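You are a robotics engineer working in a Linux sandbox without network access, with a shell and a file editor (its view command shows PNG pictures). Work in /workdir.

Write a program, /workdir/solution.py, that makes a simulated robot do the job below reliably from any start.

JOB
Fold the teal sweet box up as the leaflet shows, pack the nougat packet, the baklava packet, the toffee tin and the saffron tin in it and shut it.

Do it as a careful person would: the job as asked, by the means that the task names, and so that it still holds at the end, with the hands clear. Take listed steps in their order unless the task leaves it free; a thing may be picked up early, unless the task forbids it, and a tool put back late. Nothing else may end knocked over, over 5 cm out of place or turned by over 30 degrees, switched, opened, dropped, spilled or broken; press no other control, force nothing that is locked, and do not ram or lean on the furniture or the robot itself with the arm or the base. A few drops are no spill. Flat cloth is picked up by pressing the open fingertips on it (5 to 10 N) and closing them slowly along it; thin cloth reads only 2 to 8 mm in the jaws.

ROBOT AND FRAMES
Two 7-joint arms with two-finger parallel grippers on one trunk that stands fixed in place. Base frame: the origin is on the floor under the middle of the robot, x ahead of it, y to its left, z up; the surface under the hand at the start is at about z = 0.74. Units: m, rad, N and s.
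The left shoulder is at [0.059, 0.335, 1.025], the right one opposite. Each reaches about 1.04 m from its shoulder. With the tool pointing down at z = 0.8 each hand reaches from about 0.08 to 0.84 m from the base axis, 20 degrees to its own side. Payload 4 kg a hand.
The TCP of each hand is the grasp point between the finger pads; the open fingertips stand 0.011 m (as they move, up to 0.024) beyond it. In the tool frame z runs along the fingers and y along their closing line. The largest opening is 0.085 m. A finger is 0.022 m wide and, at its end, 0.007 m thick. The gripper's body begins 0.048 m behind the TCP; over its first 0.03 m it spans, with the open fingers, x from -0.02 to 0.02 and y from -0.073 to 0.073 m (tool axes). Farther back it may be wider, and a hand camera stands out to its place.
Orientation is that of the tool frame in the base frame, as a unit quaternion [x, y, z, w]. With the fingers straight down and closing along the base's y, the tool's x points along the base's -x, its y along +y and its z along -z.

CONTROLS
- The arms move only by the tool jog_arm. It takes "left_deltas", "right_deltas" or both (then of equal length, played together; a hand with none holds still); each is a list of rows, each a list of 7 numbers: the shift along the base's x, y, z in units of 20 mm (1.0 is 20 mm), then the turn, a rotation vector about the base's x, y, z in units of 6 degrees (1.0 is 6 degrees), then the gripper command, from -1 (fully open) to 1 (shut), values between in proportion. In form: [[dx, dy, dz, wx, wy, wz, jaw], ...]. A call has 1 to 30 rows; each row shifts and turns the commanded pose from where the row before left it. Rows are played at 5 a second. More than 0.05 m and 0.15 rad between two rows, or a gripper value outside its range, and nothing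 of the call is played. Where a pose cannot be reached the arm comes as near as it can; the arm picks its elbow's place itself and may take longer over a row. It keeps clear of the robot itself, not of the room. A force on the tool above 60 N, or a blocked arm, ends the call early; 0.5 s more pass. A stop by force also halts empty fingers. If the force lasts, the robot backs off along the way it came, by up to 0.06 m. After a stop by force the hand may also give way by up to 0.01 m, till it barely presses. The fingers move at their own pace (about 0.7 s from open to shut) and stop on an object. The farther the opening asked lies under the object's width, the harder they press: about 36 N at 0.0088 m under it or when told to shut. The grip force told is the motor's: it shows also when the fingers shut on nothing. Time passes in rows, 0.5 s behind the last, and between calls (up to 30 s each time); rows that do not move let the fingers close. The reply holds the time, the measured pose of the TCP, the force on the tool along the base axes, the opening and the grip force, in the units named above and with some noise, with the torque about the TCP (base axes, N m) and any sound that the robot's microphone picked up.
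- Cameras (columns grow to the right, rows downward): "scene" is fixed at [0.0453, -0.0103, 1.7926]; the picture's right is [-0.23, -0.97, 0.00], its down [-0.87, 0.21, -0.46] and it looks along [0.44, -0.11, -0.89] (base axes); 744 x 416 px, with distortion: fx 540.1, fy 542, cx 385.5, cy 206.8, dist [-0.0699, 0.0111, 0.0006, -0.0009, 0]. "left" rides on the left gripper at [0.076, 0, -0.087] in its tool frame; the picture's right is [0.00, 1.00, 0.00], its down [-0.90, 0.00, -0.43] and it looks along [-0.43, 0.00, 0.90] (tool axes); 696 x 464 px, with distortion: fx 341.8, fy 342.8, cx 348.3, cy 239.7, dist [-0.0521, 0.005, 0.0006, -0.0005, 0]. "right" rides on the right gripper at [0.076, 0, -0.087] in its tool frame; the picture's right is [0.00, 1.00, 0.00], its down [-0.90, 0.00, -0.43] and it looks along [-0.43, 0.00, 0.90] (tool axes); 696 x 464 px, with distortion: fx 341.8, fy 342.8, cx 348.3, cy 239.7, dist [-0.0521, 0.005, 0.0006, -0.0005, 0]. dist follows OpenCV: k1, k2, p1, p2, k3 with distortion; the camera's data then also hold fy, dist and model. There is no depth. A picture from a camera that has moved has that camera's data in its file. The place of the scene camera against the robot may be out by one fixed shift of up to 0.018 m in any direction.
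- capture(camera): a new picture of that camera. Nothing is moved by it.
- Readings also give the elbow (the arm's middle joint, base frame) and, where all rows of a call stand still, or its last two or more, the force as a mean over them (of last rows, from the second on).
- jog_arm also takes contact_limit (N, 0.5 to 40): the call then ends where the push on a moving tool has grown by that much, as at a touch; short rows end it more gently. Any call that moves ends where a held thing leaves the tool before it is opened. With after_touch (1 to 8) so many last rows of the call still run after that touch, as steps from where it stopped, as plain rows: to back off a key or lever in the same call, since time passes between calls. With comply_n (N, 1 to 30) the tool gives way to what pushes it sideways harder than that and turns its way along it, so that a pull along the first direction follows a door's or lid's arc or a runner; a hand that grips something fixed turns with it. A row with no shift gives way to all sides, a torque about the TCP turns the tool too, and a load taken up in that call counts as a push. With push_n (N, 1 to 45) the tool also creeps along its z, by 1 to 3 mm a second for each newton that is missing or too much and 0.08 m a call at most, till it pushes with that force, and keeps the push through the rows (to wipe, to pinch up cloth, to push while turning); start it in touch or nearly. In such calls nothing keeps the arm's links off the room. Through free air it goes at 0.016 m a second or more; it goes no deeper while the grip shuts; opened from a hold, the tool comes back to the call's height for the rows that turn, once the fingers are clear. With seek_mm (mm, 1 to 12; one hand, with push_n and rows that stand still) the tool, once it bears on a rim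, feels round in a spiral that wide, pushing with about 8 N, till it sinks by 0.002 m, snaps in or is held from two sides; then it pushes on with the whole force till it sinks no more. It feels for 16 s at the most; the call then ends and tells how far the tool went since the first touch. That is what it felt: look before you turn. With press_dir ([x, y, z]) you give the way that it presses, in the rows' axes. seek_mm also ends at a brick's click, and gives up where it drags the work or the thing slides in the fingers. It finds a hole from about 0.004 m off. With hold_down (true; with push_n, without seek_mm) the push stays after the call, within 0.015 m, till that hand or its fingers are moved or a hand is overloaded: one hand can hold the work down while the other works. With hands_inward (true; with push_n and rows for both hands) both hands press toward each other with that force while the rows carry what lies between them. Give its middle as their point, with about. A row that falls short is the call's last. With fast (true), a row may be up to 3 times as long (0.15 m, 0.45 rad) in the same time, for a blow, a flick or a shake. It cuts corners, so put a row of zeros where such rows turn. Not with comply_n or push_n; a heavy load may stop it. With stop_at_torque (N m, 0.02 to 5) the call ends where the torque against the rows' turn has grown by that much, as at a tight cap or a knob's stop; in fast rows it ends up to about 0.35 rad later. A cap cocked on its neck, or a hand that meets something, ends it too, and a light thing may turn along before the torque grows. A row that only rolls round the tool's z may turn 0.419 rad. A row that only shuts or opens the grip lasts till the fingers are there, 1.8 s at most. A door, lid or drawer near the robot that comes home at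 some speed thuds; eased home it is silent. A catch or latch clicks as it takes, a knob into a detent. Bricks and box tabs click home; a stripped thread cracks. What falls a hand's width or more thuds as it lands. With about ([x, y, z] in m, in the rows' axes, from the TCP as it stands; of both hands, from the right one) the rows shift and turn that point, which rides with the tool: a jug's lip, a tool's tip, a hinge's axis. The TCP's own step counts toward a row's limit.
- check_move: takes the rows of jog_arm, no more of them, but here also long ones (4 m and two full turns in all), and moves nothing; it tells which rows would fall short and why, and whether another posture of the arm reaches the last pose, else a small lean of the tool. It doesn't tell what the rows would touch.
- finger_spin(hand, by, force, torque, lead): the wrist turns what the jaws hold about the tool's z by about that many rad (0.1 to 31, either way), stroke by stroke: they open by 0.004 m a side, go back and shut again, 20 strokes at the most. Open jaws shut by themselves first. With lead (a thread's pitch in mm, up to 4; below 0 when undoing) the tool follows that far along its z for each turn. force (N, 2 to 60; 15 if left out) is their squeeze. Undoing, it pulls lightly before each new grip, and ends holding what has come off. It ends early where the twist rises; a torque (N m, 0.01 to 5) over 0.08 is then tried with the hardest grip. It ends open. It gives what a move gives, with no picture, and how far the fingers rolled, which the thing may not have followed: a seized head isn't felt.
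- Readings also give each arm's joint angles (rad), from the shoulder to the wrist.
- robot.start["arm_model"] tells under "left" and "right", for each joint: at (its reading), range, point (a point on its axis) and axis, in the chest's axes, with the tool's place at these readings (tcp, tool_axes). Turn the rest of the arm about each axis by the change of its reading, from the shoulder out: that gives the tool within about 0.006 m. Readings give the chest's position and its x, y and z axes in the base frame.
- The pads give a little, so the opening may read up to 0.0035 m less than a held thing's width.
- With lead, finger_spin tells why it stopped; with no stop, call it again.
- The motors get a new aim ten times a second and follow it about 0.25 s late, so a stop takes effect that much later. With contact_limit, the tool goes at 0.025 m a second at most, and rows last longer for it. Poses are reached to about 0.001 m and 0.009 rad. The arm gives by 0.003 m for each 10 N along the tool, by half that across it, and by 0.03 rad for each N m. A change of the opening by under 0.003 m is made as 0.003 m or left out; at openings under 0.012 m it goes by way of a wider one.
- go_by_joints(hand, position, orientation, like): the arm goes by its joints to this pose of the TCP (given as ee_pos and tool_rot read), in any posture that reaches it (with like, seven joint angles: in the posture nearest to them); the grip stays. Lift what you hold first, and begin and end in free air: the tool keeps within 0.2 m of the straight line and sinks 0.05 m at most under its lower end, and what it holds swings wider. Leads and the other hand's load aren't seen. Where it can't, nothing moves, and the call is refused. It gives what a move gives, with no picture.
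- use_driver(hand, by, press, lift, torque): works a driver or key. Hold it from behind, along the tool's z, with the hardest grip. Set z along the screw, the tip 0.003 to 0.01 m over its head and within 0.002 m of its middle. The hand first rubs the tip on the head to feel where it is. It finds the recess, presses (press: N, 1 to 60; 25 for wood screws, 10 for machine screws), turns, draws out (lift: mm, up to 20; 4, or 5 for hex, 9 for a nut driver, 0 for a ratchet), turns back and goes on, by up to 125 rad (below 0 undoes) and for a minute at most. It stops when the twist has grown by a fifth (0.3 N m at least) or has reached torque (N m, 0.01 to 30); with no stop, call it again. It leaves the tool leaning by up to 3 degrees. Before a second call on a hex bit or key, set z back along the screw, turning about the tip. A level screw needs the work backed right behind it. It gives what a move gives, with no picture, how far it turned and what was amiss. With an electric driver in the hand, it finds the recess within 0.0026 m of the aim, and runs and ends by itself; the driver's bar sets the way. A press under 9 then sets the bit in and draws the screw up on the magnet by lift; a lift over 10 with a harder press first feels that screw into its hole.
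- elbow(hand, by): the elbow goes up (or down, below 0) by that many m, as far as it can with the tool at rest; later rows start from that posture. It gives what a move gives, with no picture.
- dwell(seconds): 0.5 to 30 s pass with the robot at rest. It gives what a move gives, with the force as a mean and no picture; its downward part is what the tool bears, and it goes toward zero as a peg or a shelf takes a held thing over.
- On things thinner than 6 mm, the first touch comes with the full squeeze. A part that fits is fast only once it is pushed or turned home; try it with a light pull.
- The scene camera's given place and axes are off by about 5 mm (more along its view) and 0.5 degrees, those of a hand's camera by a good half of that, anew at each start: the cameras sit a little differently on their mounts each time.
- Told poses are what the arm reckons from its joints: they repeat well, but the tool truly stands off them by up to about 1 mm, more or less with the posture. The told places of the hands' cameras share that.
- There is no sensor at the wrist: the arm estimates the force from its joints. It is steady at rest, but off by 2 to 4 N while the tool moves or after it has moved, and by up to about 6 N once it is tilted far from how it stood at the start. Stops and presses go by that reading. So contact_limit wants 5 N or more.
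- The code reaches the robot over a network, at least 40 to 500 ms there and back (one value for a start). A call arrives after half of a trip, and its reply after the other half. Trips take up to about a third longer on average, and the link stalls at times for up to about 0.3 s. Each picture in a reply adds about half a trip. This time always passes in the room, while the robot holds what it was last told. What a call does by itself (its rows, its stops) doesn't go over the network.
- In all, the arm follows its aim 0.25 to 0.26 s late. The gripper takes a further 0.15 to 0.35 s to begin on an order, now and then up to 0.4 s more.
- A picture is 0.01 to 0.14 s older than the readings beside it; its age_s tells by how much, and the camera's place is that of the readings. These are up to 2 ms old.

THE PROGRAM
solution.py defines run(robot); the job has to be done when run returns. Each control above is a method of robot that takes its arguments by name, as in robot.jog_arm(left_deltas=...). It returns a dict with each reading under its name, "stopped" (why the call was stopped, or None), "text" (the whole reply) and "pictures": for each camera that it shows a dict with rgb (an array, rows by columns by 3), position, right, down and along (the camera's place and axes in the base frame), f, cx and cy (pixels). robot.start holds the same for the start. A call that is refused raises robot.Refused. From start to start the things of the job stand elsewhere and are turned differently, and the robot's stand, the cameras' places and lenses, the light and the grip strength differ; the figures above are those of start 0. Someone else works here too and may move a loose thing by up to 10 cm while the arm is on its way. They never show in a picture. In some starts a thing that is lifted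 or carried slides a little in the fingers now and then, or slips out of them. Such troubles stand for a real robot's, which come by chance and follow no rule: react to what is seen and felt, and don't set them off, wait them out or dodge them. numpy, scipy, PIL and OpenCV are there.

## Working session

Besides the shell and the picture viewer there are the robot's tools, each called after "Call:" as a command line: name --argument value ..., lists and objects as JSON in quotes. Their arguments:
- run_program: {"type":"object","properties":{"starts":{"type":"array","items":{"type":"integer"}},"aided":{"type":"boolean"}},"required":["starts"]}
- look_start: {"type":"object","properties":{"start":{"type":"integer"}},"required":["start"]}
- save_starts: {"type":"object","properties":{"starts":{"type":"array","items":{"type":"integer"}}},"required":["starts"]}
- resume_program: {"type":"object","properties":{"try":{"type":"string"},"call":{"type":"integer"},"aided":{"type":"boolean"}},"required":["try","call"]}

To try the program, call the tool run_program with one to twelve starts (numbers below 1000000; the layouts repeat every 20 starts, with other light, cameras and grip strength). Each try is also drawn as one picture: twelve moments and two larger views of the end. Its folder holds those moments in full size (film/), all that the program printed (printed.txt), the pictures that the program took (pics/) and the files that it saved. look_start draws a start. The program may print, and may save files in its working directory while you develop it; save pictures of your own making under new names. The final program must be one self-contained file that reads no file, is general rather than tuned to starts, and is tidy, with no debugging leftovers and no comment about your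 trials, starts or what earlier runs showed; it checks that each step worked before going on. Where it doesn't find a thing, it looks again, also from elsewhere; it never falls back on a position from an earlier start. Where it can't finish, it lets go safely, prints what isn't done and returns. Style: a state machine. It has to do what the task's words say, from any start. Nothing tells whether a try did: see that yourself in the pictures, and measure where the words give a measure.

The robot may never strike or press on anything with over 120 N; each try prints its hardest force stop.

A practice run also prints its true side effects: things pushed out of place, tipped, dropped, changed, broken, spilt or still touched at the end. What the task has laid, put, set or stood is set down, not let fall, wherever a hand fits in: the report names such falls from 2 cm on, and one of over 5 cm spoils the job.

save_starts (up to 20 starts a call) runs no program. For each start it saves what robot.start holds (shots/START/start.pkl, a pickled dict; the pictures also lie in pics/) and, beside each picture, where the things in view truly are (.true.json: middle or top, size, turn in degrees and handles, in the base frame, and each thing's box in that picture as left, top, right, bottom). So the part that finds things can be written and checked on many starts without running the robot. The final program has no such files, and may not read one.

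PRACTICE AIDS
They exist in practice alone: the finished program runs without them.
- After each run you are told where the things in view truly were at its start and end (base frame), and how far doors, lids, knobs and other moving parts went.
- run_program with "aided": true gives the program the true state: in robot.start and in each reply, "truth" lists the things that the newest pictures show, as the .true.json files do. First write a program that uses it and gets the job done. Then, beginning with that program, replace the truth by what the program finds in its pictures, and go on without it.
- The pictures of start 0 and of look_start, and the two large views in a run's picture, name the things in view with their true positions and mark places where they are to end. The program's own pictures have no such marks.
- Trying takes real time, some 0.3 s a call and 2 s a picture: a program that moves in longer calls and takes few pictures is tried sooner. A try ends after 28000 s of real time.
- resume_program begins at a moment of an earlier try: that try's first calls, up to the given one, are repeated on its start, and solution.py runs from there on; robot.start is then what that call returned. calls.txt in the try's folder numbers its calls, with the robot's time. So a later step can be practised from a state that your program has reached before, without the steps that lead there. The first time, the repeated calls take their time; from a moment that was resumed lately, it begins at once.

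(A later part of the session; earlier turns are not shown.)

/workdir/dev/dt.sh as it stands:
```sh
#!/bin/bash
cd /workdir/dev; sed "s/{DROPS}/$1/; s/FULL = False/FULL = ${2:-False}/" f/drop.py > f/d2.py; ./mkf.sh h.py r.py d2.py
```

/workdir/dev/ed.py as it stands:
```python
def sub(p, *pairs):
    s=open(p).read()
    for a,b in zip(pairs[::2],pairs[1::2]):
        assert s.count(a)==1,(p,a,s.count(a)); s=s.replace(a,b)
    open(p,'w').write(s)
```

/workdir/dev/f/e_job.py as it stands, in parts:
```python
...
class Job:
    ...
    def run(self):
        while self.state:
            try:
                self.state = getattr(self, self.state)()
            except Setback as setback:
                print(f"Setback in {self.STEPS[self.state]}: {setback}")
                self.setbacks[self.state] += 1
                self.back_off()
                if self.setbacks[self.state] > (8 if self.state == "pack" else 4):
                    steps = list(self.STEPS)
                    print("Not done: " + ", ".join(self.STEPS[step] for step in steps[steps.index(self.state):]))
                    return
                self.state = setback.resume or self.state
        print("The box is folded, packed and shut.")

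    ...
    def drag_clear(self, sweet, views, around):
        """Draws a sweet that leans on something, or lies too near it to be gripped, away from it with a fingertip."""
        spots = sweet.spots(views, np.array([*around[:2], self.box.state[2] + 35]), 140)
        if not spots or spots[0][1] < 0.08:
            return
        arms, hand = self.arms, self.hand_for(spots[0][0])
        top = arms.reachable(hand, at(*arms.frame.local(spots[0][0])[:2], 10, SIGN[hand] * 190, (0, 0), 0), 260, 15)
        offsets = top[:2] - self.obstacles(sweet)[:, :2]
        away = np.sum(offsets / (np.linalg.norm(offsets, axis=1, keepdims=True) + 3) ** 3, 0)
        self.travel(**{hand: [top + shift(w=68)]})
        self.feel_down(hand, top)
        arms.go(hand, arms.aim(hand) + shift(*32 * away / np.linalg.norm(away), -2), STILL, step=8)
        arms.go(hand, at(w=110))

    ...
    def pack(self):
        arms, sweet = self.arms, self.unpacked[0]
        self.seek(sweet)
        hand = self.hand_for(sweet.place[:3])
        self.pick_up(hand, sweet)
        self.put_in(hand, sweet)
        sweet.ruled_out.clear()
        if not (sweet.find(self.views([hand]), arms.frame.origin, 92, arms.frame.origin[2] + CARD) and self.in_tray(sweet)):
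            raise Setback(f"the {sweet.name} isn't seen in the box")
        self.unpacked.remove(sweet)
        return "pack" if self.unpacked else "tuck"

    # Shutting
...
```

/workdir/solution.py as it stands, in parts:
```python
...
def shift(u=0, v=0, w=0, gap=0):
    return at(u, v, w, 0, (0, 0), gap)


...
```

```bash
cd /workdir/runs/040_start60; cat log.txt | cut -c1-200 | grep -v -E "HELD|LOOK" | sed -n '25,175p'
```

```text
  FIND 27 tof True *e0,-1,0 f0.62 m0.74 e0,0,0 f0.62 m0.15 true -91,393,5 y15.0 t0
 28 t297 pick_up l -92,393,28 d-1,1,-1 F0,-1,1 g80.1/0 
 29 t298 feel_down l -91,393,-2 d0,1,0 F1,0,3 g80.3/0 
 30 t301 pick_up l -91,393,-2 d0,1,0 F1,0,3 g52.0/16 
 31 t302 pick_up l -91,392,28 d0,0,0 F0,0,0 g52.0/16 
 32 t305 travel l 20,84,78 d0,0,-1 F0,0,0 g52.0/16 
DROP toffee tin 20 84 79
 33 t306 put_in l 20,84,78 d0,0,0 F0,0,0 g62.9/0 
Setback in packing the sweets: dropped on purpose
 34 t309 back_off l 20,85,169 d0,0,0 F1,-1,1 g62.9/0 r 48,-442,250 d0,0,0 F0,0,0 
== pack call 37 t309
 38 t313 travel l 50,329,251 d0,-1,1 F1,-1,0 r 50,-439,250 d0,1,0 F-1,1,-1 
  FIND 41 tof False e8,0,0 f0.27 m0.21 e-83,326,0 f0.06 m0.15 true 15,72,29 y-2.0 t90
 42 t316 travel l -90,390,250 d0,0,0 F0,0,0 r -90,-501,250 d0,-1,0 F0,0,0 
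  FIND 45 tof False e10,9,0 f0.37 m0.18 e-98,332,0 f0.06 m0.15 true 15,72,29 y-2.0 t90
 46 t320 travel l 131,389,250 d1,-1,0 F1,0,0 r 130,-500,250 d0,0,0 F-1,1,-1 
  FIND 49 tof False e11,10,0 f0.34 m0.18 e-103,327,0 f0.06 m0.15 true 15,71,29 y-2.0 t90
 50 t324 travel l 0,20,250 d0,0,0 F-1,0,2 r -150,-300,250 d0,0,0 F0,0,0 
  FIND 53 tof True *e-1,9,0 f0.32 m0.36 e-87,331,0 f0.10 m0.15 true 14,72,29 y-2.0 t90
 54 t328 travel r 50,-440,249 d0,0,-1 F0,1,-1 Ffe=90
 55 t330 travel l 13,81,99 d0,0,0 F-1,-1,0 g80.1/0 
  FIND 56 tof False e-2,1,0 f0.27 m0.44 e-3,0,0 f0.27 m0.15 true 14,72,29 y-2.0 t90
Setback in packing the sweets: the toffee tin isn't where it was seen
 57 t332 back_off l 13,81,189 d0,1,1 F1,0,0 g80.1/0 r 50,-440,251 d0,0,1 F-1,0,-1 
== pack call 60 t332
 61 t335 travel l 50,331,250 d0,1,0 F2,0,2 r 50,-440,251 d0,0,1 F0,0,-1 
  FIND 64 tof False e8,0,0 f0.26 m0.21 e5,9,0 f0.35 m0.15 true 15,72,29 y-2.0 t90
 65 t339 travel l -90,390,250 d0,0,0 F1,0,1 r -90,-501,250 d0,-1,0 F0,0,0 
  FIND 68 tof False e11,9,0 f0.37 m0.18 e11,9,0 f0.37 m0.15 true 16,72,29 y-2.0 t90
 69 t342 travel l 130,390,250 d0,0,0 F-1,0,1 r 130,-499,250 d0,1,0 F0,-1,0 
  FIND 72 tof False e11,10,0 f0.33 m0.18 e11,10,0 f0.33 m0.15 true 15,71,29 y-2.0 t90
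 73 t347 travel l 0,20,251 d0,0,1 F1,0,-1 r -150,-301,250 d0,-1,0 F1,0,-1 
  FIND 76 tof False e6,9,0 f0.32 m0.35 e6,9,0 f0.32 m0.15 true 14,72,29 y-2.0 t90
 77 t350 travel r 50,-440,250 d0,0,0 F1,1,0 
 78 t353 travel l 13,77,78 d0,0,0 F0,0,1 
   STOP stopped in row 1 (left hand): the force on the tool changed by as much as was asked; the commanded pose now li
 79 t355 feel_down l 14,77,53 d0,0,0 F0,0,2 
 80 t357 drag_clea l 11,43,53 d1,-2,2 F0,-1,3 
 81 t358 drag_clea l 9,45,110 d-1,0,0 F0,1,1 
Setback in packing the sweets: the toffee tin isn't seen lying flat
 82 t360 back_off l 8,44,199 d-2,-1,-1 F2,1,2 r 50,-440,250 d0,0,0 F0,1,0 
== pack call 85 t360
 86 t365 travel l 49,330,250 d-1,0,0 F0,-1,-1 r 50,-440,250 d0,0,0 F-2,0,-2 
  FIND 89 tof True *e-2,-2,0 f0.47 m0.55 e13,43,0 f0.28 m0.15 true 14,37,12 y-69.0 t180
 90 t370 travel l 12,35,101 d0,0,0 F1,0,1 g80.3/0 
  FIND 91 tof True *e0,1,0 f0.68 m0.17 e0,1,0 f0.68 m0.15 true 14,37,12 y-69.0 t180
 92 t371 travel l 14,38,56 d0,1,0 F0,0,1 g80.3/0 
  FIND 93 tof True *e0,0,0 f0.70 m0.50 e0,1,0 f0.69 m0.15 true 14,37,12 y-69.0 t180
 94 t373 pick_up l 14,35,57 d1,-1,0 F2,0,2 g80.3/0 
 95 t375 feel_down l 14,36,2 d0,0,0 F0,0,1 g80.3/0 
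 96 t377 pick_up l 14,36,2 d1,-1,1 F0,0,1 g52.0/18 
 97 t378 pick_up l 15,35,32 d1,-1,1 F0,1,0 g52.0/17 
 98 t380 travel l 37,41,74 d0,-1,0 F0,1,0 g52.0/17 
 101 t382 put_in l 38,43,68 d1,0,0 F0,0,1 g52.0/17 
 102 t385 feel_down l 38,43,2 d1,0,1 F1,1,2 g52.0/17 
 103 t387 let_go l 37,44,111 d0,0,1 F1,0,0 g60.8/0 
  FIND 104 tof True e-5,-3,0 f0.19 m0.09 *e0,0,0 f0.66 m0.15 true 38,45,12 y-69.0 t180
== pack call 104 t387
 105 t391 travel l 51,331,250 d1,1,0 F0,0,1 r 50,-440,250 d0,0,0 F2,0,-1 
  FIND 108 bak True *e-1,0,0 f0.60 m0.92 true -117,-462,9 y-121.0 t4
 109 t396 travel r -118,-463,101 d-1,0,1 F0,0,-1 g74.1/0 
  FIND 110 bak True *e0,0,0 f0.61 m0.70 e-1,0,-1 f0.60 m0.15 true -117,-462,9 y-121.0 t4
 111 t398 travel r -117,-463,54 d0,0,0 F0,-1,0 g74.1/0 
  FIND 112 bak True *e-1,0,-1 f0.65 m0.73 e0,-1,0 f0.64 m0.15 true -117,-462,9 y-121.0 t4
 113 t400 pick_up r -118,-463,29 d0,0,0 F-1,0,0 g74.1/0 
 114 t402 feel_down r -118,-463,-1 d0,0,-1 F-1,0,0 g74.1/0 
 115 t404 pick_up r -118,-463,-1 d0,0,0 F0,0,0 g46.3/10 
 116 t405 pick_up r -117,-463,29 d0,0,0 F-1,0,-2 g46.3/10 
 117 t409 put_in r -152,-31,110 d0,-1,0 F0,0,-1 g46.0/10 
 118 t412 travel r -92,-30,80 d0,0,0 F1,0,0 g46.0/9 
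DROP baklava packet -92 -30 80
 119 t413 put_in r -92,-30,80 d0,0,0 F1,0,0 g56.4/0 
Setback in packing the sweets: dropped on purpose
 120 t416 back_off l 52,330,250 d0,0,0 F1,-1,1 r -92,-30,170 d0,0,0 F0,1,-1 g56.4/0 
== pack call 123 t416
 124 t420 travel l 50,330,250 d0,0,0 F1,1,1 r 50,-440,251 d0,0,1 F0,1,0 
  FIND 127 bak True *e-18,12,-4 f0.31 m0.45 e-10,-31,31 f0.32 m0.16 e-17,64,4 f0.27 m0.04 e-37,-438,87 f0.16 m0.15 true -79,-29,26 y-92.0 t90
 128 t426 travel r -97,-17,99 d0,1,-1 F0,1,-1 g74.1/0 
  FIND 129 bak True *e-6,0,0 f0.41 m0.59 e-5,22,0 f0.41 m0.15 true -79,-29,26 y-92.0 t90
 130 t433 travel r -85,-29,55 d0,0,0 F0,1,0 g74.1/0 
  FIND 131 bak True *e-1,-11,0 f0.37 m0.59 e-10,-3,0 f0.37 m0.15 true -79,-29,26 y-92.0 t90
 132 t438 travel r -79,-21,78 d1,0,0 F-1,-1,-1 
   STOP stopped in row 2 (right hand): the force on the tool changed by as much as was asked; the commanded pose now l
 133 t440 feel_down r -80,-21,48 d0,0,0 F1,-1,1 
 134 t442 drag_clea r -47,-16,46 d1,0,1 F2,0,2 
 135 t443 drag_clea r -48,-16,109 d0,0,-1 F0,1,1 
Setback in packing the sweets: the baklava packet doesn't lie flat and free
 136 t446 back_off l 52,330,250 d0,0,0 F0,-1,1 r -48,-16,198 d0,0,-1 F-1,0,-2 
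== pack call 139 t446
 140 t450 travel l 50,330,250 d0,0,0 F1,1,1 r 50,-440,249 d0,0,-1 F0,1,-1 
  FIND 143 bak True *e-17,9,-3 f0.30 m0.44 e-9,-33,31 f0.32 m0.15 e-12,81,2 f0.26 m0.06 e-10,-28,29 f0.31 m0.15 true -80,-27,26 y-92.0 t90
 144 t457 travel r -97,-18,99 d1,1,-1 F1,0,0 g74.1/0 
  FIND 145 bak True *e-6,0,-2 f0.37 m0.61 e8,60,-1 f0.34 m0.06 e-4,22,0 f0.40 m0.15 true -80,-27,26 y-92.0 t90
 146 t459 travel r -86,-27,55 d1,0,0 F0,1,-1 g74.1/0 
  FIND 147 bak True *e-8,11,0 f0.37 m0.65 e-140,46,2 f0.56 m0.12 e-8,15,0 f0.38 m0.15 true -80,-27,26 y-92.0 t90
 148 t463 travel r -81,-24,78 d-1,0,0 F-1,0,-1 
   STOP stopped in row 2 (right hand): the force on the tool changed by as much as was asked; the commanded pose now l
 149 t466 feel_down r -81,-24,48 d0,0,0 F1,0,0 
 150 t467 drag_clea r -48,-17,46 d2,0,1 F1,0,2 
 151 t468 drag_clea r -49,-17,110 d1,0,0 F0,0,-2 
Setback in packing the sweets: the baklava packet doesn't lie flat and free
 152 t471 back_off l 49,330,250 d0,0,0 F0,1,0 r -49,-18,201 d0,-1,1 F1,0,-2 
== pack call 155 t471
 156 t475 travel l 50,330,250 d0,0,0 F1,1,0 r 51,-440,250 d1,0,0 F1,2,0 
  FIND 159 bak True *e-16,28,-1 f0.31 m0.45 e-9,-32,29 f0.32 m0.16 e-10,90,-43 f0.28 m0.05 e-4,2,7 f0.31 m0.15 true -80,-25,26 y-92.0 t90
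 160 t481 travel r -97,2,100 d0,0,0 F0,0,0 g74.1/0 
  FIND 161 bak True *e-6,20,0 f0.39 m0.60 e-6,20,0 f0.39 m0.15 true -80,-25,26 y-92.0 t90
 162 t483 travel r -87,-7,54 d0,-1,-1 F0,0,0 g74.1/0 
  FIND 163 bak True *e-8,0,0 f0.37 m0.65 e-142,58,2 f0.52 m0.11 e-5,59,-1 f0.33 m0.05 e-7,27,0 f0.41 m0.15 true -80,-25,26 y-92.0 t90
 164 t488 travel r -82,-12,78 d-1,1,0 F-1,1,-1 
   STOP stopped in row 2 (right hand): the force on the tool changed by as much as was asked; the commanded pose now l
 165 t490 feel_down r -81,-12,48 d0,0,0 F0,0,1 
 166 t492 drag_clea r -46,-12,49 d3,1,3 F1,-1,6 
 167 t493 drag_clea r -49,-12,109 d0,0,-1 F0,1,-1 
Setback in packing the sweets: the baklava packet doesn't lie flat and free
 168 t495 back_off l 49,330,250 d0,0,0 F0,0,0 r -49,-13,200 d0,0,0 F0,0,-1 
== pack call 171 t495
 172 t499 travel l 49,329,250 d-1,-1,0 F0,1,0 r 51,-440,249 d1,0,-1 F-1,1,-1 
  FIND 175 bak True *e-2,0,0 f0.48 m0.71 e-48,3,-1 f0.35 m0.15 true -46,-24,13 y-92.0 t180
 176 t504 travel r -48,-25,103 d0,0,0 F0,0,0 g58.5/0 
  FIND 177 bak True *e-1,-2,0 f0.72 m0.75 e-1,-2,0 f0.71 m0.15 true -46,-24,13 y-92.0 t180
 178 t506 travel r -48,-26,58 d-1,0,0 F-1,0,-1 g58.5/0 
  FIND 179 bak True *e-1,-2,0 f0.73 m0.68 e-143,49,-88 f0.35 m0.10 e-1,-2,0 f0.73 m0.15 true -46,-24,13 y-92.0 t180
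 180 t508 pick_up r -47,-25,57 d0,1,-1 F1,0,-1 g58.5/0 
 181 t511 feel_down r -47,-26,3 d0,0,1 F1,1,2 g58.5/0 
 182 t513 pick_up r -47,-26,2 d0,0,0 F-1,-1,0 g45.5/8 
 183 t514 pick_up r -47,-26,32 d1,1,0 F1,0,0 g45.5/8 
 184 t516 travel r -34,-35,75 d1,1,0 F0,1,-1 g45.5/8 
 187 t517 put_in r -35,-37,69 d0,0,0 F-1,1,0 g45.5/7 
 188 t520 feel_down r -36,-38,2 d-1,-1,1 F0,1,1 g45.5/7 
 189 t523 let_go r -35,-37,111 d0,0,1 F1,1,0 g54.3/0 
  FIND 190 bak True *e0,-2,-1 f0.68 m0.63 e0,-1,-1 f0.69 m0.15 true -35,-38,13 y-91.0 t180
== pack call 190 t523
 191 t527 travel l 50,330,250 d0,0,0 F0,0,0 r 49,-440,249 d-1,0,-1 F0,1,0 
  FIND 194 saf True *e-1,0,0 f0.55 m0.43 true 133,-403,9 y-107.0 t0
 195 t531 travel r 131,-403,99 d0,0,0 F-1,1,-1 g80.1/0 
  FIND 196 saf True *e0,0,0 f0.51 m0.55 e0,0,0 f0.51 m0.15 true 133,-403,9 y-107.0 t0
 197 t532 travel r 132,-403,54 d0,0,0 F-1,0,0 g80.1/0 
  FIND 198 saf True *e0,-1,0 f0.53 m0.56 e0,-1,0 f0.53 m0.15 true 133,-403,9 y-107.0 t0
 199 t534 pick_up r 134,-404,28 d1,0,0 F1,0,0 g80.1/0 
 200 t536 feel_down r 134,-404,-2 d1,0,-1 F-1,0,-1 g80.1/0 
 201 t538 pick_up r 134,-404,-2 d1,0,0 F0,0,-1 g52.0/16 
 202 t540 pick_up r 134,-404,29 d1,0,0 F0,0,-1 g52.0/16 
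 203 t544 put_in r -152,4,110 d0,-1,0 F-1,1,-2 g52.0/16 
 204 t547 travel r -4,5,76 d1,0,1 F-1,1,0 g52.0/16 
DROP saffron tin -5 5 75
 205 t549 put_in r -4,4,74 d0,0,-1 F0,0,0 g62.9/0 
Setback in packing the sweets: dropped on purpose
 206 t552 back_off l 51,330,250 d0,0,0 F1,0,0 r -5,5,164 d-1,0,0 F1,0,0 g62.9/0 
== pack call 209 t552
 210 t556 travel l 49,331,249 d-1,1,-1 F1,0,1 r 50,-440,249 d0,0,-1 F0,0,-1 
```

View /workdir/runs/040_start60/film.png

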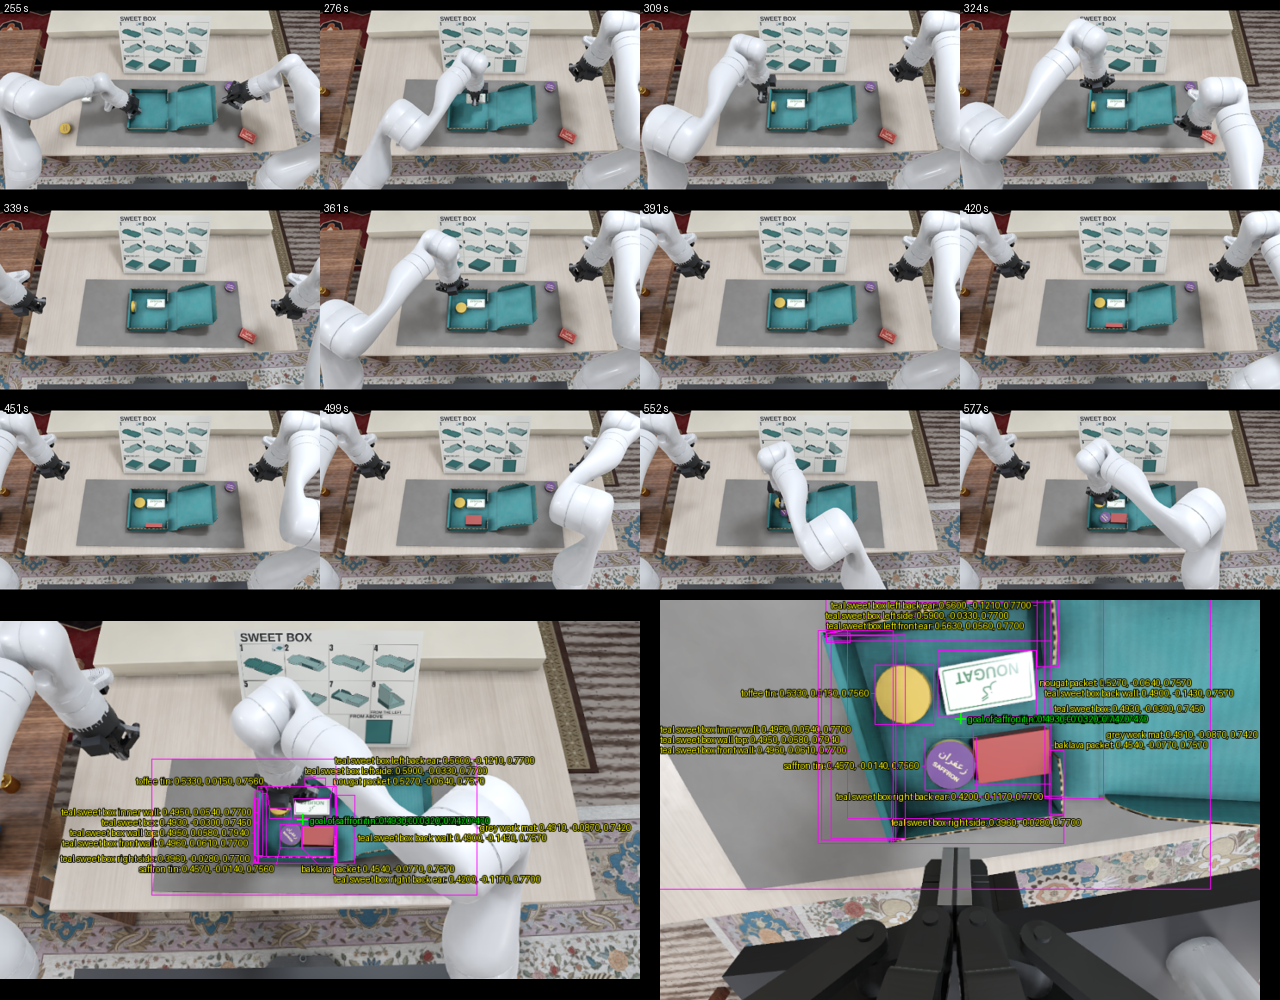

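```bash
cd /workdir/runs/040_start60; cat log.txt | cut -c1-200 | grep -v -E "HELD|LOOK" | sed -n '175,220p'
```

```text
 210 t556 travel l 49,331,249 d-1,1,-1 F1,0,1 r 50,-440,249 d0,0,-1 F0,0,-1 
  FIND 213 saf True *e6,0,0 f0.38 m0.28 e134,-435,0 f0.17 m0.15 true -5,15,27 y-143.0 t43
 214 t561 travel r 0,17,100 d0,1,-1 F0,1,-1 g80.3/0 
  FIND 215 saf True *e2,1,0 f0.35 m0.30 e2,1,0 f0.35 m0.15 true -5,15,27 y-143.0 t43
 216 t563 travel r -4,16,56 d-1,0,0 F-1,1,-1 g80.3/0 
  FIND 217 saf True *e4,1,0 f0.32 m0.38 e4,2,0 f0.32 m0.15 true -5,15,27 y-143.0 t43
 218 t568 travel r 2,16,78 d0,0,0 F-1,0,0 
   STOP stopped in row 2 (right hand): the force on the tool changed by as much as was asked; the commanded pose now l
 219 t571 feel_down r 2,16,20 d0,0,0 F0,0,1 
 220 t573 drag_clea r -27,4,20 d1,1,2 F2,2,3 
 221 t574 drag_clea r -28,4,110 d0,1,0 F0,1,-1 
Setback in packing the sweets: the saffron tin doesn't lie flat and free
 222 t577 back_off l 50,330,249 d0,0,0 F0,-1,1 r -27,4,201 d1,0,1 F-2,0,-1 
Not done: packing the sweets, closing the lid and tucking its flap in, pressing the lid home
```

```bash
cd /workdir/dev; python3 - <<'E'
from ed import sub
sub('f/e_job.py', "(8 if self.state == \"pack\" else 4)", "(7 if self.state == \"pack\" else 4)",
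 "        self.unpacked.remove(sweet)\n", "        self.unpacked.remove(sweet)\n        self.setbacks[\"pack\"] = 0\n",
 "shift(*32 * away / np.linalg.norm(away), -2)", "shift(*36 * away / np.linalg.norm(away), -3.5)")
E
./dt.sh '{"nou":[(20,100,79,270)],"tof":[(30,0,75,270)],"bak":[(-150,-170,110,-270)],"saf":[(-100,-160,110,-270),(-90,30,80,-270)]}' True; python3 -m py_compile /workdir/solution.py
```

```text
(no output)
```

Call:
resume_program --try "037_start60" --call 174 --aided true

```text
start 60: the program ran to its end; ended at 427 s after 158 calls; force stops 0; side effects: gift nougat was dropped, not set down; nougat packet was let fall 4 cm into its place; picture: runs/041_start60/film.png
truly, at the start (base frame, m): teal sweet box middle [0.493, -0.027, 0.745], turned 178.0 degrees; nougat packet middle [0.588, 0.276, 0.754], turned -2.0 degrees; teal sweet box inside top [0.493, -0.029, 0.747], turned 178.0 degrees; baklava packet middle [0.361, -0.489, 0.753], turned -121.0 degrees; toffee tin middle [0.412, 0.365, 0.749], turned 15.0 degrees; saffron tin middle [0.612, -0.437, 0.753], turned -107.0 degrees; teal sweet box inner wall middle [0.498, 0.143, 0.745], turned to 0.0 degrees (shut 90.0, open 0.0); teal sweet box lid middle [0.486, -0.253, 0.745], turned to 0.0 degrees (shut 90.0, open 0.0); teal sweet box wall top middle [0.497, 0.116, 0.745], turned to -0.0 degrees (shut 90.0, open 0.0); teal sweet box lid flap middle [0.482, -0.359, 0.745], turned to 0.0 degrees (shut 90.0, open 0.0); teal sweet box front wall middle [0.496, 0.089, 0.745], turned to -0.0 degrees (shut 90.0, open 0.0); teal sweet box right lid wing middle [0.375, -0.253, 0.745], turned to 0.0 degrees (shut 90.0, open 0.0); teal sweet box left lid wing middle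 [0.596, -0.26, 0.745], turned to 0.0 degrees (shut 90.0, open 0.0); teal sweet box back wall middle [0.489, -0.143, 0.745], turned to -0.0 degrees (shut 90.0, open 0.0); teal sweet box left front ear middle [0.617, 0.086, 0.745], turned to -0.0 degrees (shut 90.0, open 0.0); teal sweet box right front ear middle [0.376, 0.094, 0.745], turned to -0.0 degrees (shut 90.0, open 0.0)
truly, at the end (base frame, m): teal sweet box middle [0.493, -0.03, 0.745], turned 178.0 degrees; nougat packet middle [0.518, 0.152, 0.754], turned -92.0 degrees; teal sweet box inside top [0.493, -0.032, 0.747], turned 178.0 degrees; baklava packet middle [0.361, -0.489, 0.753], turned -121.0 degrees; toffee tin middle [0.412, 0.365, 0.749], turned 15.0 degrees; saffron tin middle [0.612, -0.437, 0.753], turned -107.0 degrees; teal sweet box lid flap middle [0.484, -0.319, 0.874], turned to 43.9 degrees (shut 90.0, open 0.0); teal sweet box right lid wing middle [0.394, -0.23, 0.83], turned to 87.3 degrees (shut 90.0, open 0.0); teal sweet box wall top middle [0.495, 0.058, 0.794], turned to 88.8 degrees (shut 90.0, open 0.0); teal sweet box inner wall middle [0.495, 0.054, 0.77], turned to 90.3 degrees (shut 90.0, open 0.0); teal sweet box front wall middle [0.496, 0.061, 0.77], turned to 89.4 degrees (shut 90.0, open 0.0); teal sweet box right front ear middle [0.428, 0.06, 0.77], turned to 89.6 degrees (shut 90.0, open 0.0); teal sweet box left front ear middle [0.563, 0.056, 0.77], turned to 89.6 degrees (shut 90.0, open 0.0); teal sweet box right side middle [0.396, -0.028, 0.77], turned to 89.1 degrees (shut 90.0, open 0.0); teal sweet box left side middle [0.59, -0.033, 0.77], turned to 89.1 degrees (shut 90.0, open 0.0); teal sweet box lid middle [0.487, -0.239, 0.812], turned to -0.4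 degrees (shut 90.0, open 0.0)
truly, parts that move: teal sweet box inner wall turns from 90 (shut) to 0 (open) degrees: 0 at the start, 0 to 90.3 on the way, 90.3 at the end; teal sweet box lid turns from 90 (shut) to 0 (open) degrees: 0 at the start, -0.4 to 0 on the way, -0.4 at the end; teal sweet box wall top turns from 90 (shut) to 0 (open) degrees: -0 at the start, -0 to 88.9 on the way, 88.8 at the end; teal sweet box lid flap turns from 90 (shut) to 0 (open) degrees: 0 at the start, 0 to 43.9 on the way, 43.9 at the end; teal sweet box front wall turns from 90 (shut) to 0 (open) degrees: -0 at the start, -0 to 89.4 on the way, 89.4 at the end; teal sweet box right lid wing turns from 90 (shut) to 0 (open) degrees: 0 at the start, 0 to 87.3 on the way, 87.3 at the end; teal sweet box left lid wing turns from 90 (shut) to 0 (open) degrees: 0 at the start, 0 to 85.8 on the way, 85.8 at the end; teal sweet box back wall turns from 90 (shut) to 0 (open) degrees: -0 at the start, -0 to 30.1 on the way, 30.1 at the end
```

```bash
cd /workdir/runs/041_start60; cat log.txt | cut -c1-200 | grep -v -E "HELD|LOOK" | sed -n '1,75p'; ls pics | sed -n '20,40p'
```

```text
spins [np.float64(269.9106091137414), np.float64(-269.783154114661)]
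== pack call 0 t255
 1 t260 travel l 45,332,233 d-5,2,-17 F1,0,1 r 50,-441,250 d0,-1,0 F0,0,-2 fw=89 wt=89 iw=90 bw=30 fl=44 ns=89 nbe=89 nw=87 Fs=89 Fbe=89 Fw=86
  FIND 4 nou True *e0,0,0 f0.60 m0.28 e147,-568,-9 f0.34 m0.04 true 87,309,10 y-2.0 t0
 5 t264 travel l 88,309,100 d0,1,0 F-1,0,1 g69.9/0 nfe=90
  FIND 6 nou True *e-2,0,0 f0.66 m0.26 e-1,0,0 f0.67 m0.15 true 87,309,10 y-2.0 t0
 7 t266 travel l 86,309,55 d0,0,0 F1,0,2 g69.9/0 
  FIND 8 nou True *e-2,0,0 f0.65 m0.21 e-2,0,0 f0.65 m0.15 true 87,309,10 y-2.0 t0
 9 t267 pick_up l 86,308,30 d0,0,0 F0,1,0 g69.9/0 
 10 t269 feel_down l 85,309,0 d0,0,0 F0,0,2 g69.9/0 
 11 t271 pick_up l 85,309,0 d0,0,0 F1,0,2 g41.1/7 
 12 t272 pick_up l 85,309,31 d-1,0,0 F1,-1,-1 g41.1/7 
 13 t276 travel l 20,100,79 d0,0,0 F2,1,0 g41.1/7 
DROP nougat packet 20 100 79
 14 t278 put_in l 20,100,79 d0,0,0 F2,1,1 g52.8/0 
Setback in packing the sweets: dropped on purpose
 15 t281 back_off l 20,99,169 d0,0,0 F1,0,1 g52.8/0 r 49,-440,249 d0,0,0 F0,1,0 
== pack call 18 t281
 19 t286 travel l 48,330,250 d-2,0,0 F0,1,1 r 50,-440,251 d0,0,1 F1,0,0 
  FIND 22 nou False e218,-443,87 f0.32 m0.04 e77,119,-90 f0.13 m0.15 true 21,183,10 y-92.0 t180
 23 t290 travel l -89,390,250 d1,0,0 F2,0,1 r -90,-500,249 d0,0,-1 F1,0,0 
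  FIND 26 nou False e40,-259,-81 f0.31 m0.06 e212,-443,81 f0.31 m0.05 e74,110,11 f0.18 m0.15 true 21,183,10 y-92.0 t180
 27 t295 travel l 130,390,251 d0,0,1 F-1,0,0 r 130,-500,250 d0,0,0 F0,2,0 
  FIND 30 nou False e199,-315,0 f0.29 m0.04 e65,119,-88 f0.13 m0.15 true 21,182,10 y-92.0 t180
 31 t301 travel l 0,20,250 d0,0,0 F0,0,1 r -150,-300,250 d0,0,0 F-1,1,-1 
  FIND 34 nou False e217,-444,81 f0.37 m0.05 e65,113,-90 f0.26 m0.15 true 20,183,10 y-92.0 t180
Setback in packing the sweets: the nougat packet isn't seen lying flat
 35 t304 back_off l 0,20,250 d0,0,0 F1,0,1 r -149,-300,250 d0,0,0 F0,1,-1 Ffe=90
== pack call 38 t304
 39 t308 travel l 50,330,250 d0,0,0 F1,0,1 r 50,-440,250 d0,0,0 F-2,0,0 
  FIND 42 nou False e217,-444,81 f0.35 m0.04 e78,118,-90 f0.13 m0.15 true 20,183,10 y-92.0 t180
 43 t312 travel l -90,390,250 d0,0,0 F1,0,1 r -90,-500,250 d0,0,0 F0,0,-1 
  FIND 46 nou False e42,-286,87 f0.30 m0.06 e212,-443,81 f0.31 m0.05 e79,119,88 f0.20 m0.15 true 21,183,10 y-92.0 t180
 47 t316 travel l 130,391,250 d0,1,0 F0,1,-1 r 130,-500,250 d0,0,0 F0,-1,0 
  FIND 50 nou False e198,-315,2 f0.29 m0.04 e72,119,-90 f0.13 m0.15 true 21,183,10 y-92.0 t180
 51 t321 travel l 0,20,250 d0,0,0 F2,0,1 r -151,-301,250 d-1,-1,0 F0,0,0 
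  FIND 54 nou False e219,-444,81 f0.36 m0.05 e58,110,-90 f0.25 m0.15 true 20,183,10 y-92.0 t180
Setback in packing the sweets: the nougat packet isn't seen lying flat
 55 t325 back_off l 0,21,250 d0,0,0 F2,0,1 r -150,-301,250 d0,0,0 F-1,0,0 
== pack call 58 t325
 59 t329 travel l 51,331,251 d1,1,1 F0,1,1 r 51,-440,250 d1,0,0 F-1,0,-1 
  FIND 62 nou False e217,-444,86 f0.33 m0.04 e62,119,-90 f0.13 m0.15 true 20,183,10 y-92.0 t180
 63 t333 travel l -90,389,250 d0,-1,0 F1,0,0 r -90,-500,250 d0,0,0 F-1,1,-2 
  FIND 66 nou False e42,-259,-79 f0.31 m0.06 e218,-444,81 f0.36 m0.04 e68,119,-88 f0.18 m0.15 true 21,183,10 y-92.0 t180
 67 t338 travel l 130,390,250 d0,0,0 F1,1,0 r 130,-500,250 d0,0,0 F0,0,-1 
  FIND 70 nou False e199,-315,0 f0.28 m0.04 e72,118,-90 f0.13 m0.15 true 21,183,10 y-92.0 t180
 71 t342 travel l 0,19,250 d0,-1,0 F0,1,1 r -150,-301,250 d0,-1,0 F0,1,-1 
  FIND 74 nou False e219,-444,81 f0.37 m0.05 e59,110,89 f0.25 m0.15 true 20,183,10 y-92.0 t180
Setback in packing the sweets: the nougat packet isn't seen lying flat
 75 t346 back_off l -1,20,251 d0,0,0 F0,1,1 r -150,-301,250 d0,0,0 F0,1,-1 
== pack call 78 t346
 79 t350 travel l 50,330,250 d0,0,0 F0,-1,0 r 50,-440,250 d0,0,0 F1,0,-1 
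  FIND 82 nou False e217,-444,81 f0.34 m0.04 e71,119,-88 f0.13 m0.15 true 20,183,10 y-92.0 t180
 83 t353 travel l -90,390,250 d0,0,0 F2,0,0 r -90,-500,250 d0,0,0 F0,1,-2 
  FIND 86 nou False e39,-259,-81 f0.31 m0.06 e211,-443,81 f0.31 m0.04 e70,134,11 f0.18 m0.15 true 21,183,10 y-92.0 t180
 87 t358 travel l 130,391,250 d0,1,0 F1,1,1 r 130,-500,249 d0,0,-1 F0,-1,0 
  FIND 90 nou False e199,-315,0 f0.30 m0.04 e72,118,-90 f0.14 m0.15 true 21,183,10 y-92.0 t180
 91 t362 travel l 1,19,250 d1,-1,0 F1,1,0 r -150,-300,250 d0,0,0 F1,0,0 
  FIND 94 nou False e216,-444,81 f0.37 m0.05 e57,110,-90 f0.25 m0.15 true 20,183,10 y-92.0 t180
Setback in packing the sweets: the nougat packet isn't seen lying flat
 95 t366 back_off l 0,20,250 d0,0,0 F1,0,0 r -149,-301,250 d0,0,0 F1,0,0 
== pack call 98 t366
 99 t369 travel l 50,331,250 d0,1,0 F1,-1,0 r 51,-440,250 d1,0,0 F-2,0,0 
  FIND 102 nou False e217,-444,81 f0.33 m0.04 e78,118,-88 f0.13 m0.15 true 20,183,10 y-92.0 t180
 103 t373 travel l -91,390,250 d-1,0,0 F0,0,1 r -91,-500,250 d-1,0,0 F-1,0,-1 
  FIND 106 nou False e40,-259,-81 f0.31 m0.06 e219,-445,81 f0.36 m0.05 e-104,-282,7 f0.32 m0.04 e79,120,88 f0.19 m0.15 true 21,183,10 y-92.0 t180
 107 t378 travel l 130,389,249 d0,-1,-1 F-2,1,0 r 130,-500,250 d0,0,0 F0,1,0 
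  FIND 110 nou False e199,-315,-2 f0.29 m0.04 e56,119,-90 f0.13 m0.15 true 21,183,10 y-92.0 t180
 111 t384 travel l 1,20,251 d1,0,1 F0,0,0 r -150,-301,250 d0,-1,0 F0,1,0 
  FIND 114 nou False e219,-444,81 f0.37 m0.05 e55,113,88 f0.26 m0.15 true 20,183,10 y-92.0 t180
Setback in packing the sweets: the nougat packet isn't seen lying flat
 115 t387 back_off l 1,21,251 d0,0,0 F0,0,0 r -149,-301,250 d0,0,0 F0,1,0 
== pack call 118 t387
 119 t391 travel l 50,330,251 d0,0,1 F0,-1,1 r 50,-440,250 d0,0,0 F-1,0,0 
  FIND 122 nou False e217,-444,81 f0.33 m0.04 e69,119,-90 f0.13 m0.15 true 20,183,10 y-92.0 t180
227_scene.png
228_left.json
228_left.png
229_right.json
229_right.png
231_scene.json
231_scene.png
232_left.json
232_left.png
233_right.json
233_right.png
235_scene.json
235_scene.png
236_left.json
236_left.png
237_right.json
237_right.png
239_scene.json
239_scene.png
240_left.json
240_left.png
```

View /workdir/runs/041_start60/film.png

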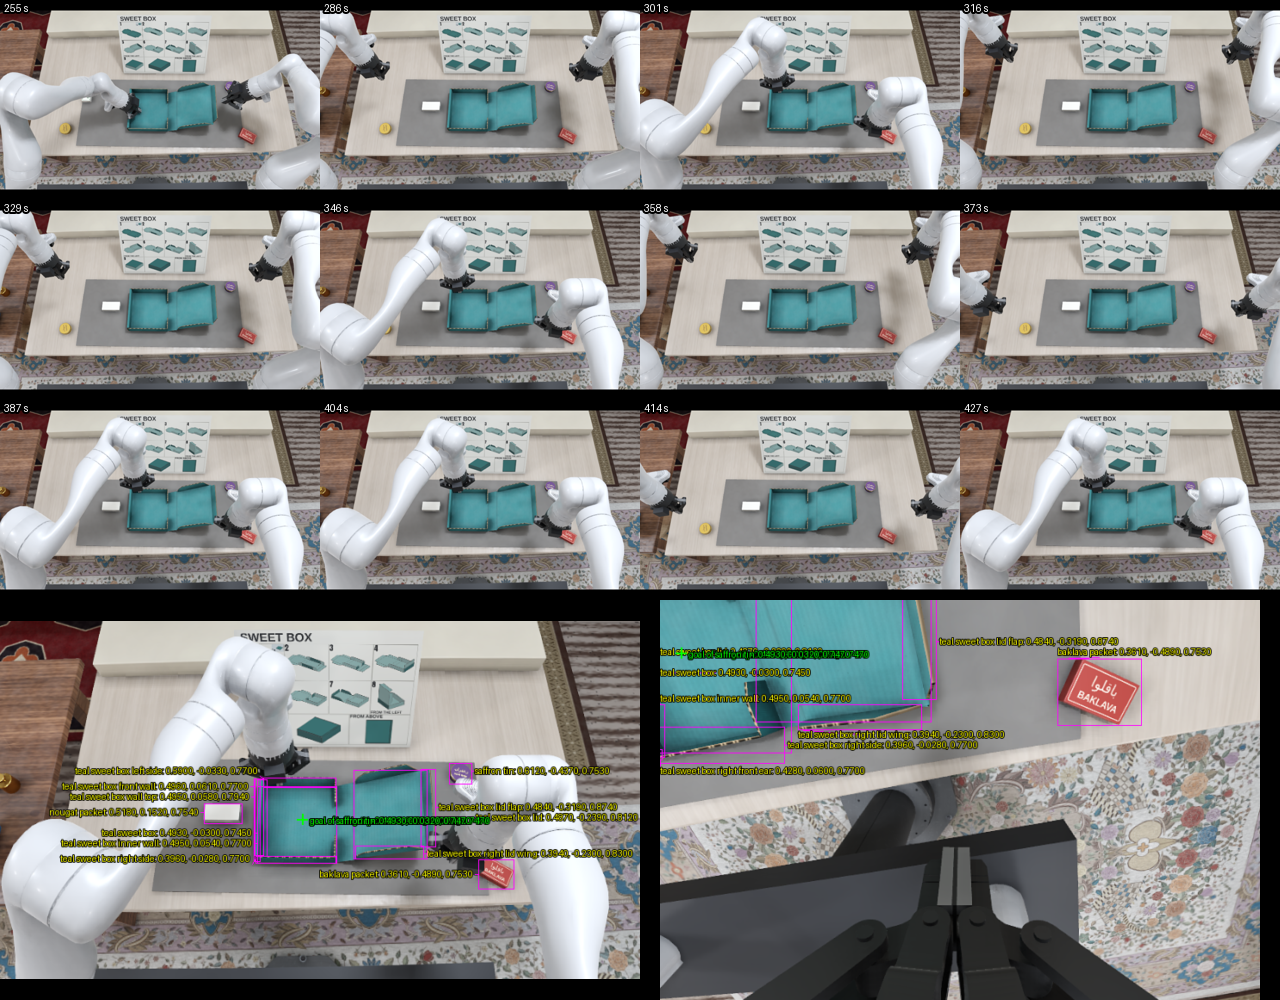

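```bash
cd /workdir/dev; cat ts.py
```

```text
"""Sweet finder on all recorded find events."""
from rp import *
np.set_printoptions(precision=2)
rows=[]; rng=np.random.default_rng(0)
for d in sys.argv[1:]:
    r=Run(d); seen=set()
    for e in r.ev:
        if e[0]!='find': continue
        _,n,cams,name,mid,half,floor,state,bal,t=e
        if not t: continue
        wide=np.size(half)>1
        vs=r.views(n,cams if wide else cams[:1],state,bal); tp=np.array(t['centre'])*1000
        key=(name,tuple((np.hstack([v.place for v in vs])/30).round()),tuple((tp/10).round()))
        if key in seen: continue
        seen.add(key); s=Sweet(name)
        if not wide: s.place=np.array([*(tp[:2]+rng.uniform(-8,8,2)),0,0])
        c=[(np.linalg.norm(p[:2]-tp[:2]),f,m,s.suits(vs,p)) for p,f,m in s.candidates(vs,mid,half,floor)]
        intray=np.abs(Frame(*state[:4]).local(tp)[:2]).max()<95
        rows.append((d[-2:],n,name[:3],'wide' if wide else 'tray' if intray else 'close',c))
pickle.dump(rows,open('/workdir/tmp/ts.pkl','wb'))
for kind in ('close','tray','wide'):
    for nm in ('nou','tof','bak','saf'):
        R_=[x for x in rows if x[2]==nm and x[3]==kind]
        good=[max([c for c in x[4] if c[0]<9 and c[3]],key=lambda c:c[1],default=None) for x in R_]
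        bad=[(round(c[1],2),round(float(c[2]),2),int(c[0])) for x in R_ for c in x[4] if c[0]>=9 and c[3]]
        print(kind,nm,len(R_),'miss',[x[:2] for x,g in zip(R_,good) if g is None][:6],'fits',np.sort([g[1] for g in good if g])[:5],'err',round(max([g[0] for g in good if g],default=0),1),'bad',[tuple(map(float,b)) for b in sorted(bad)[-3:]])
```

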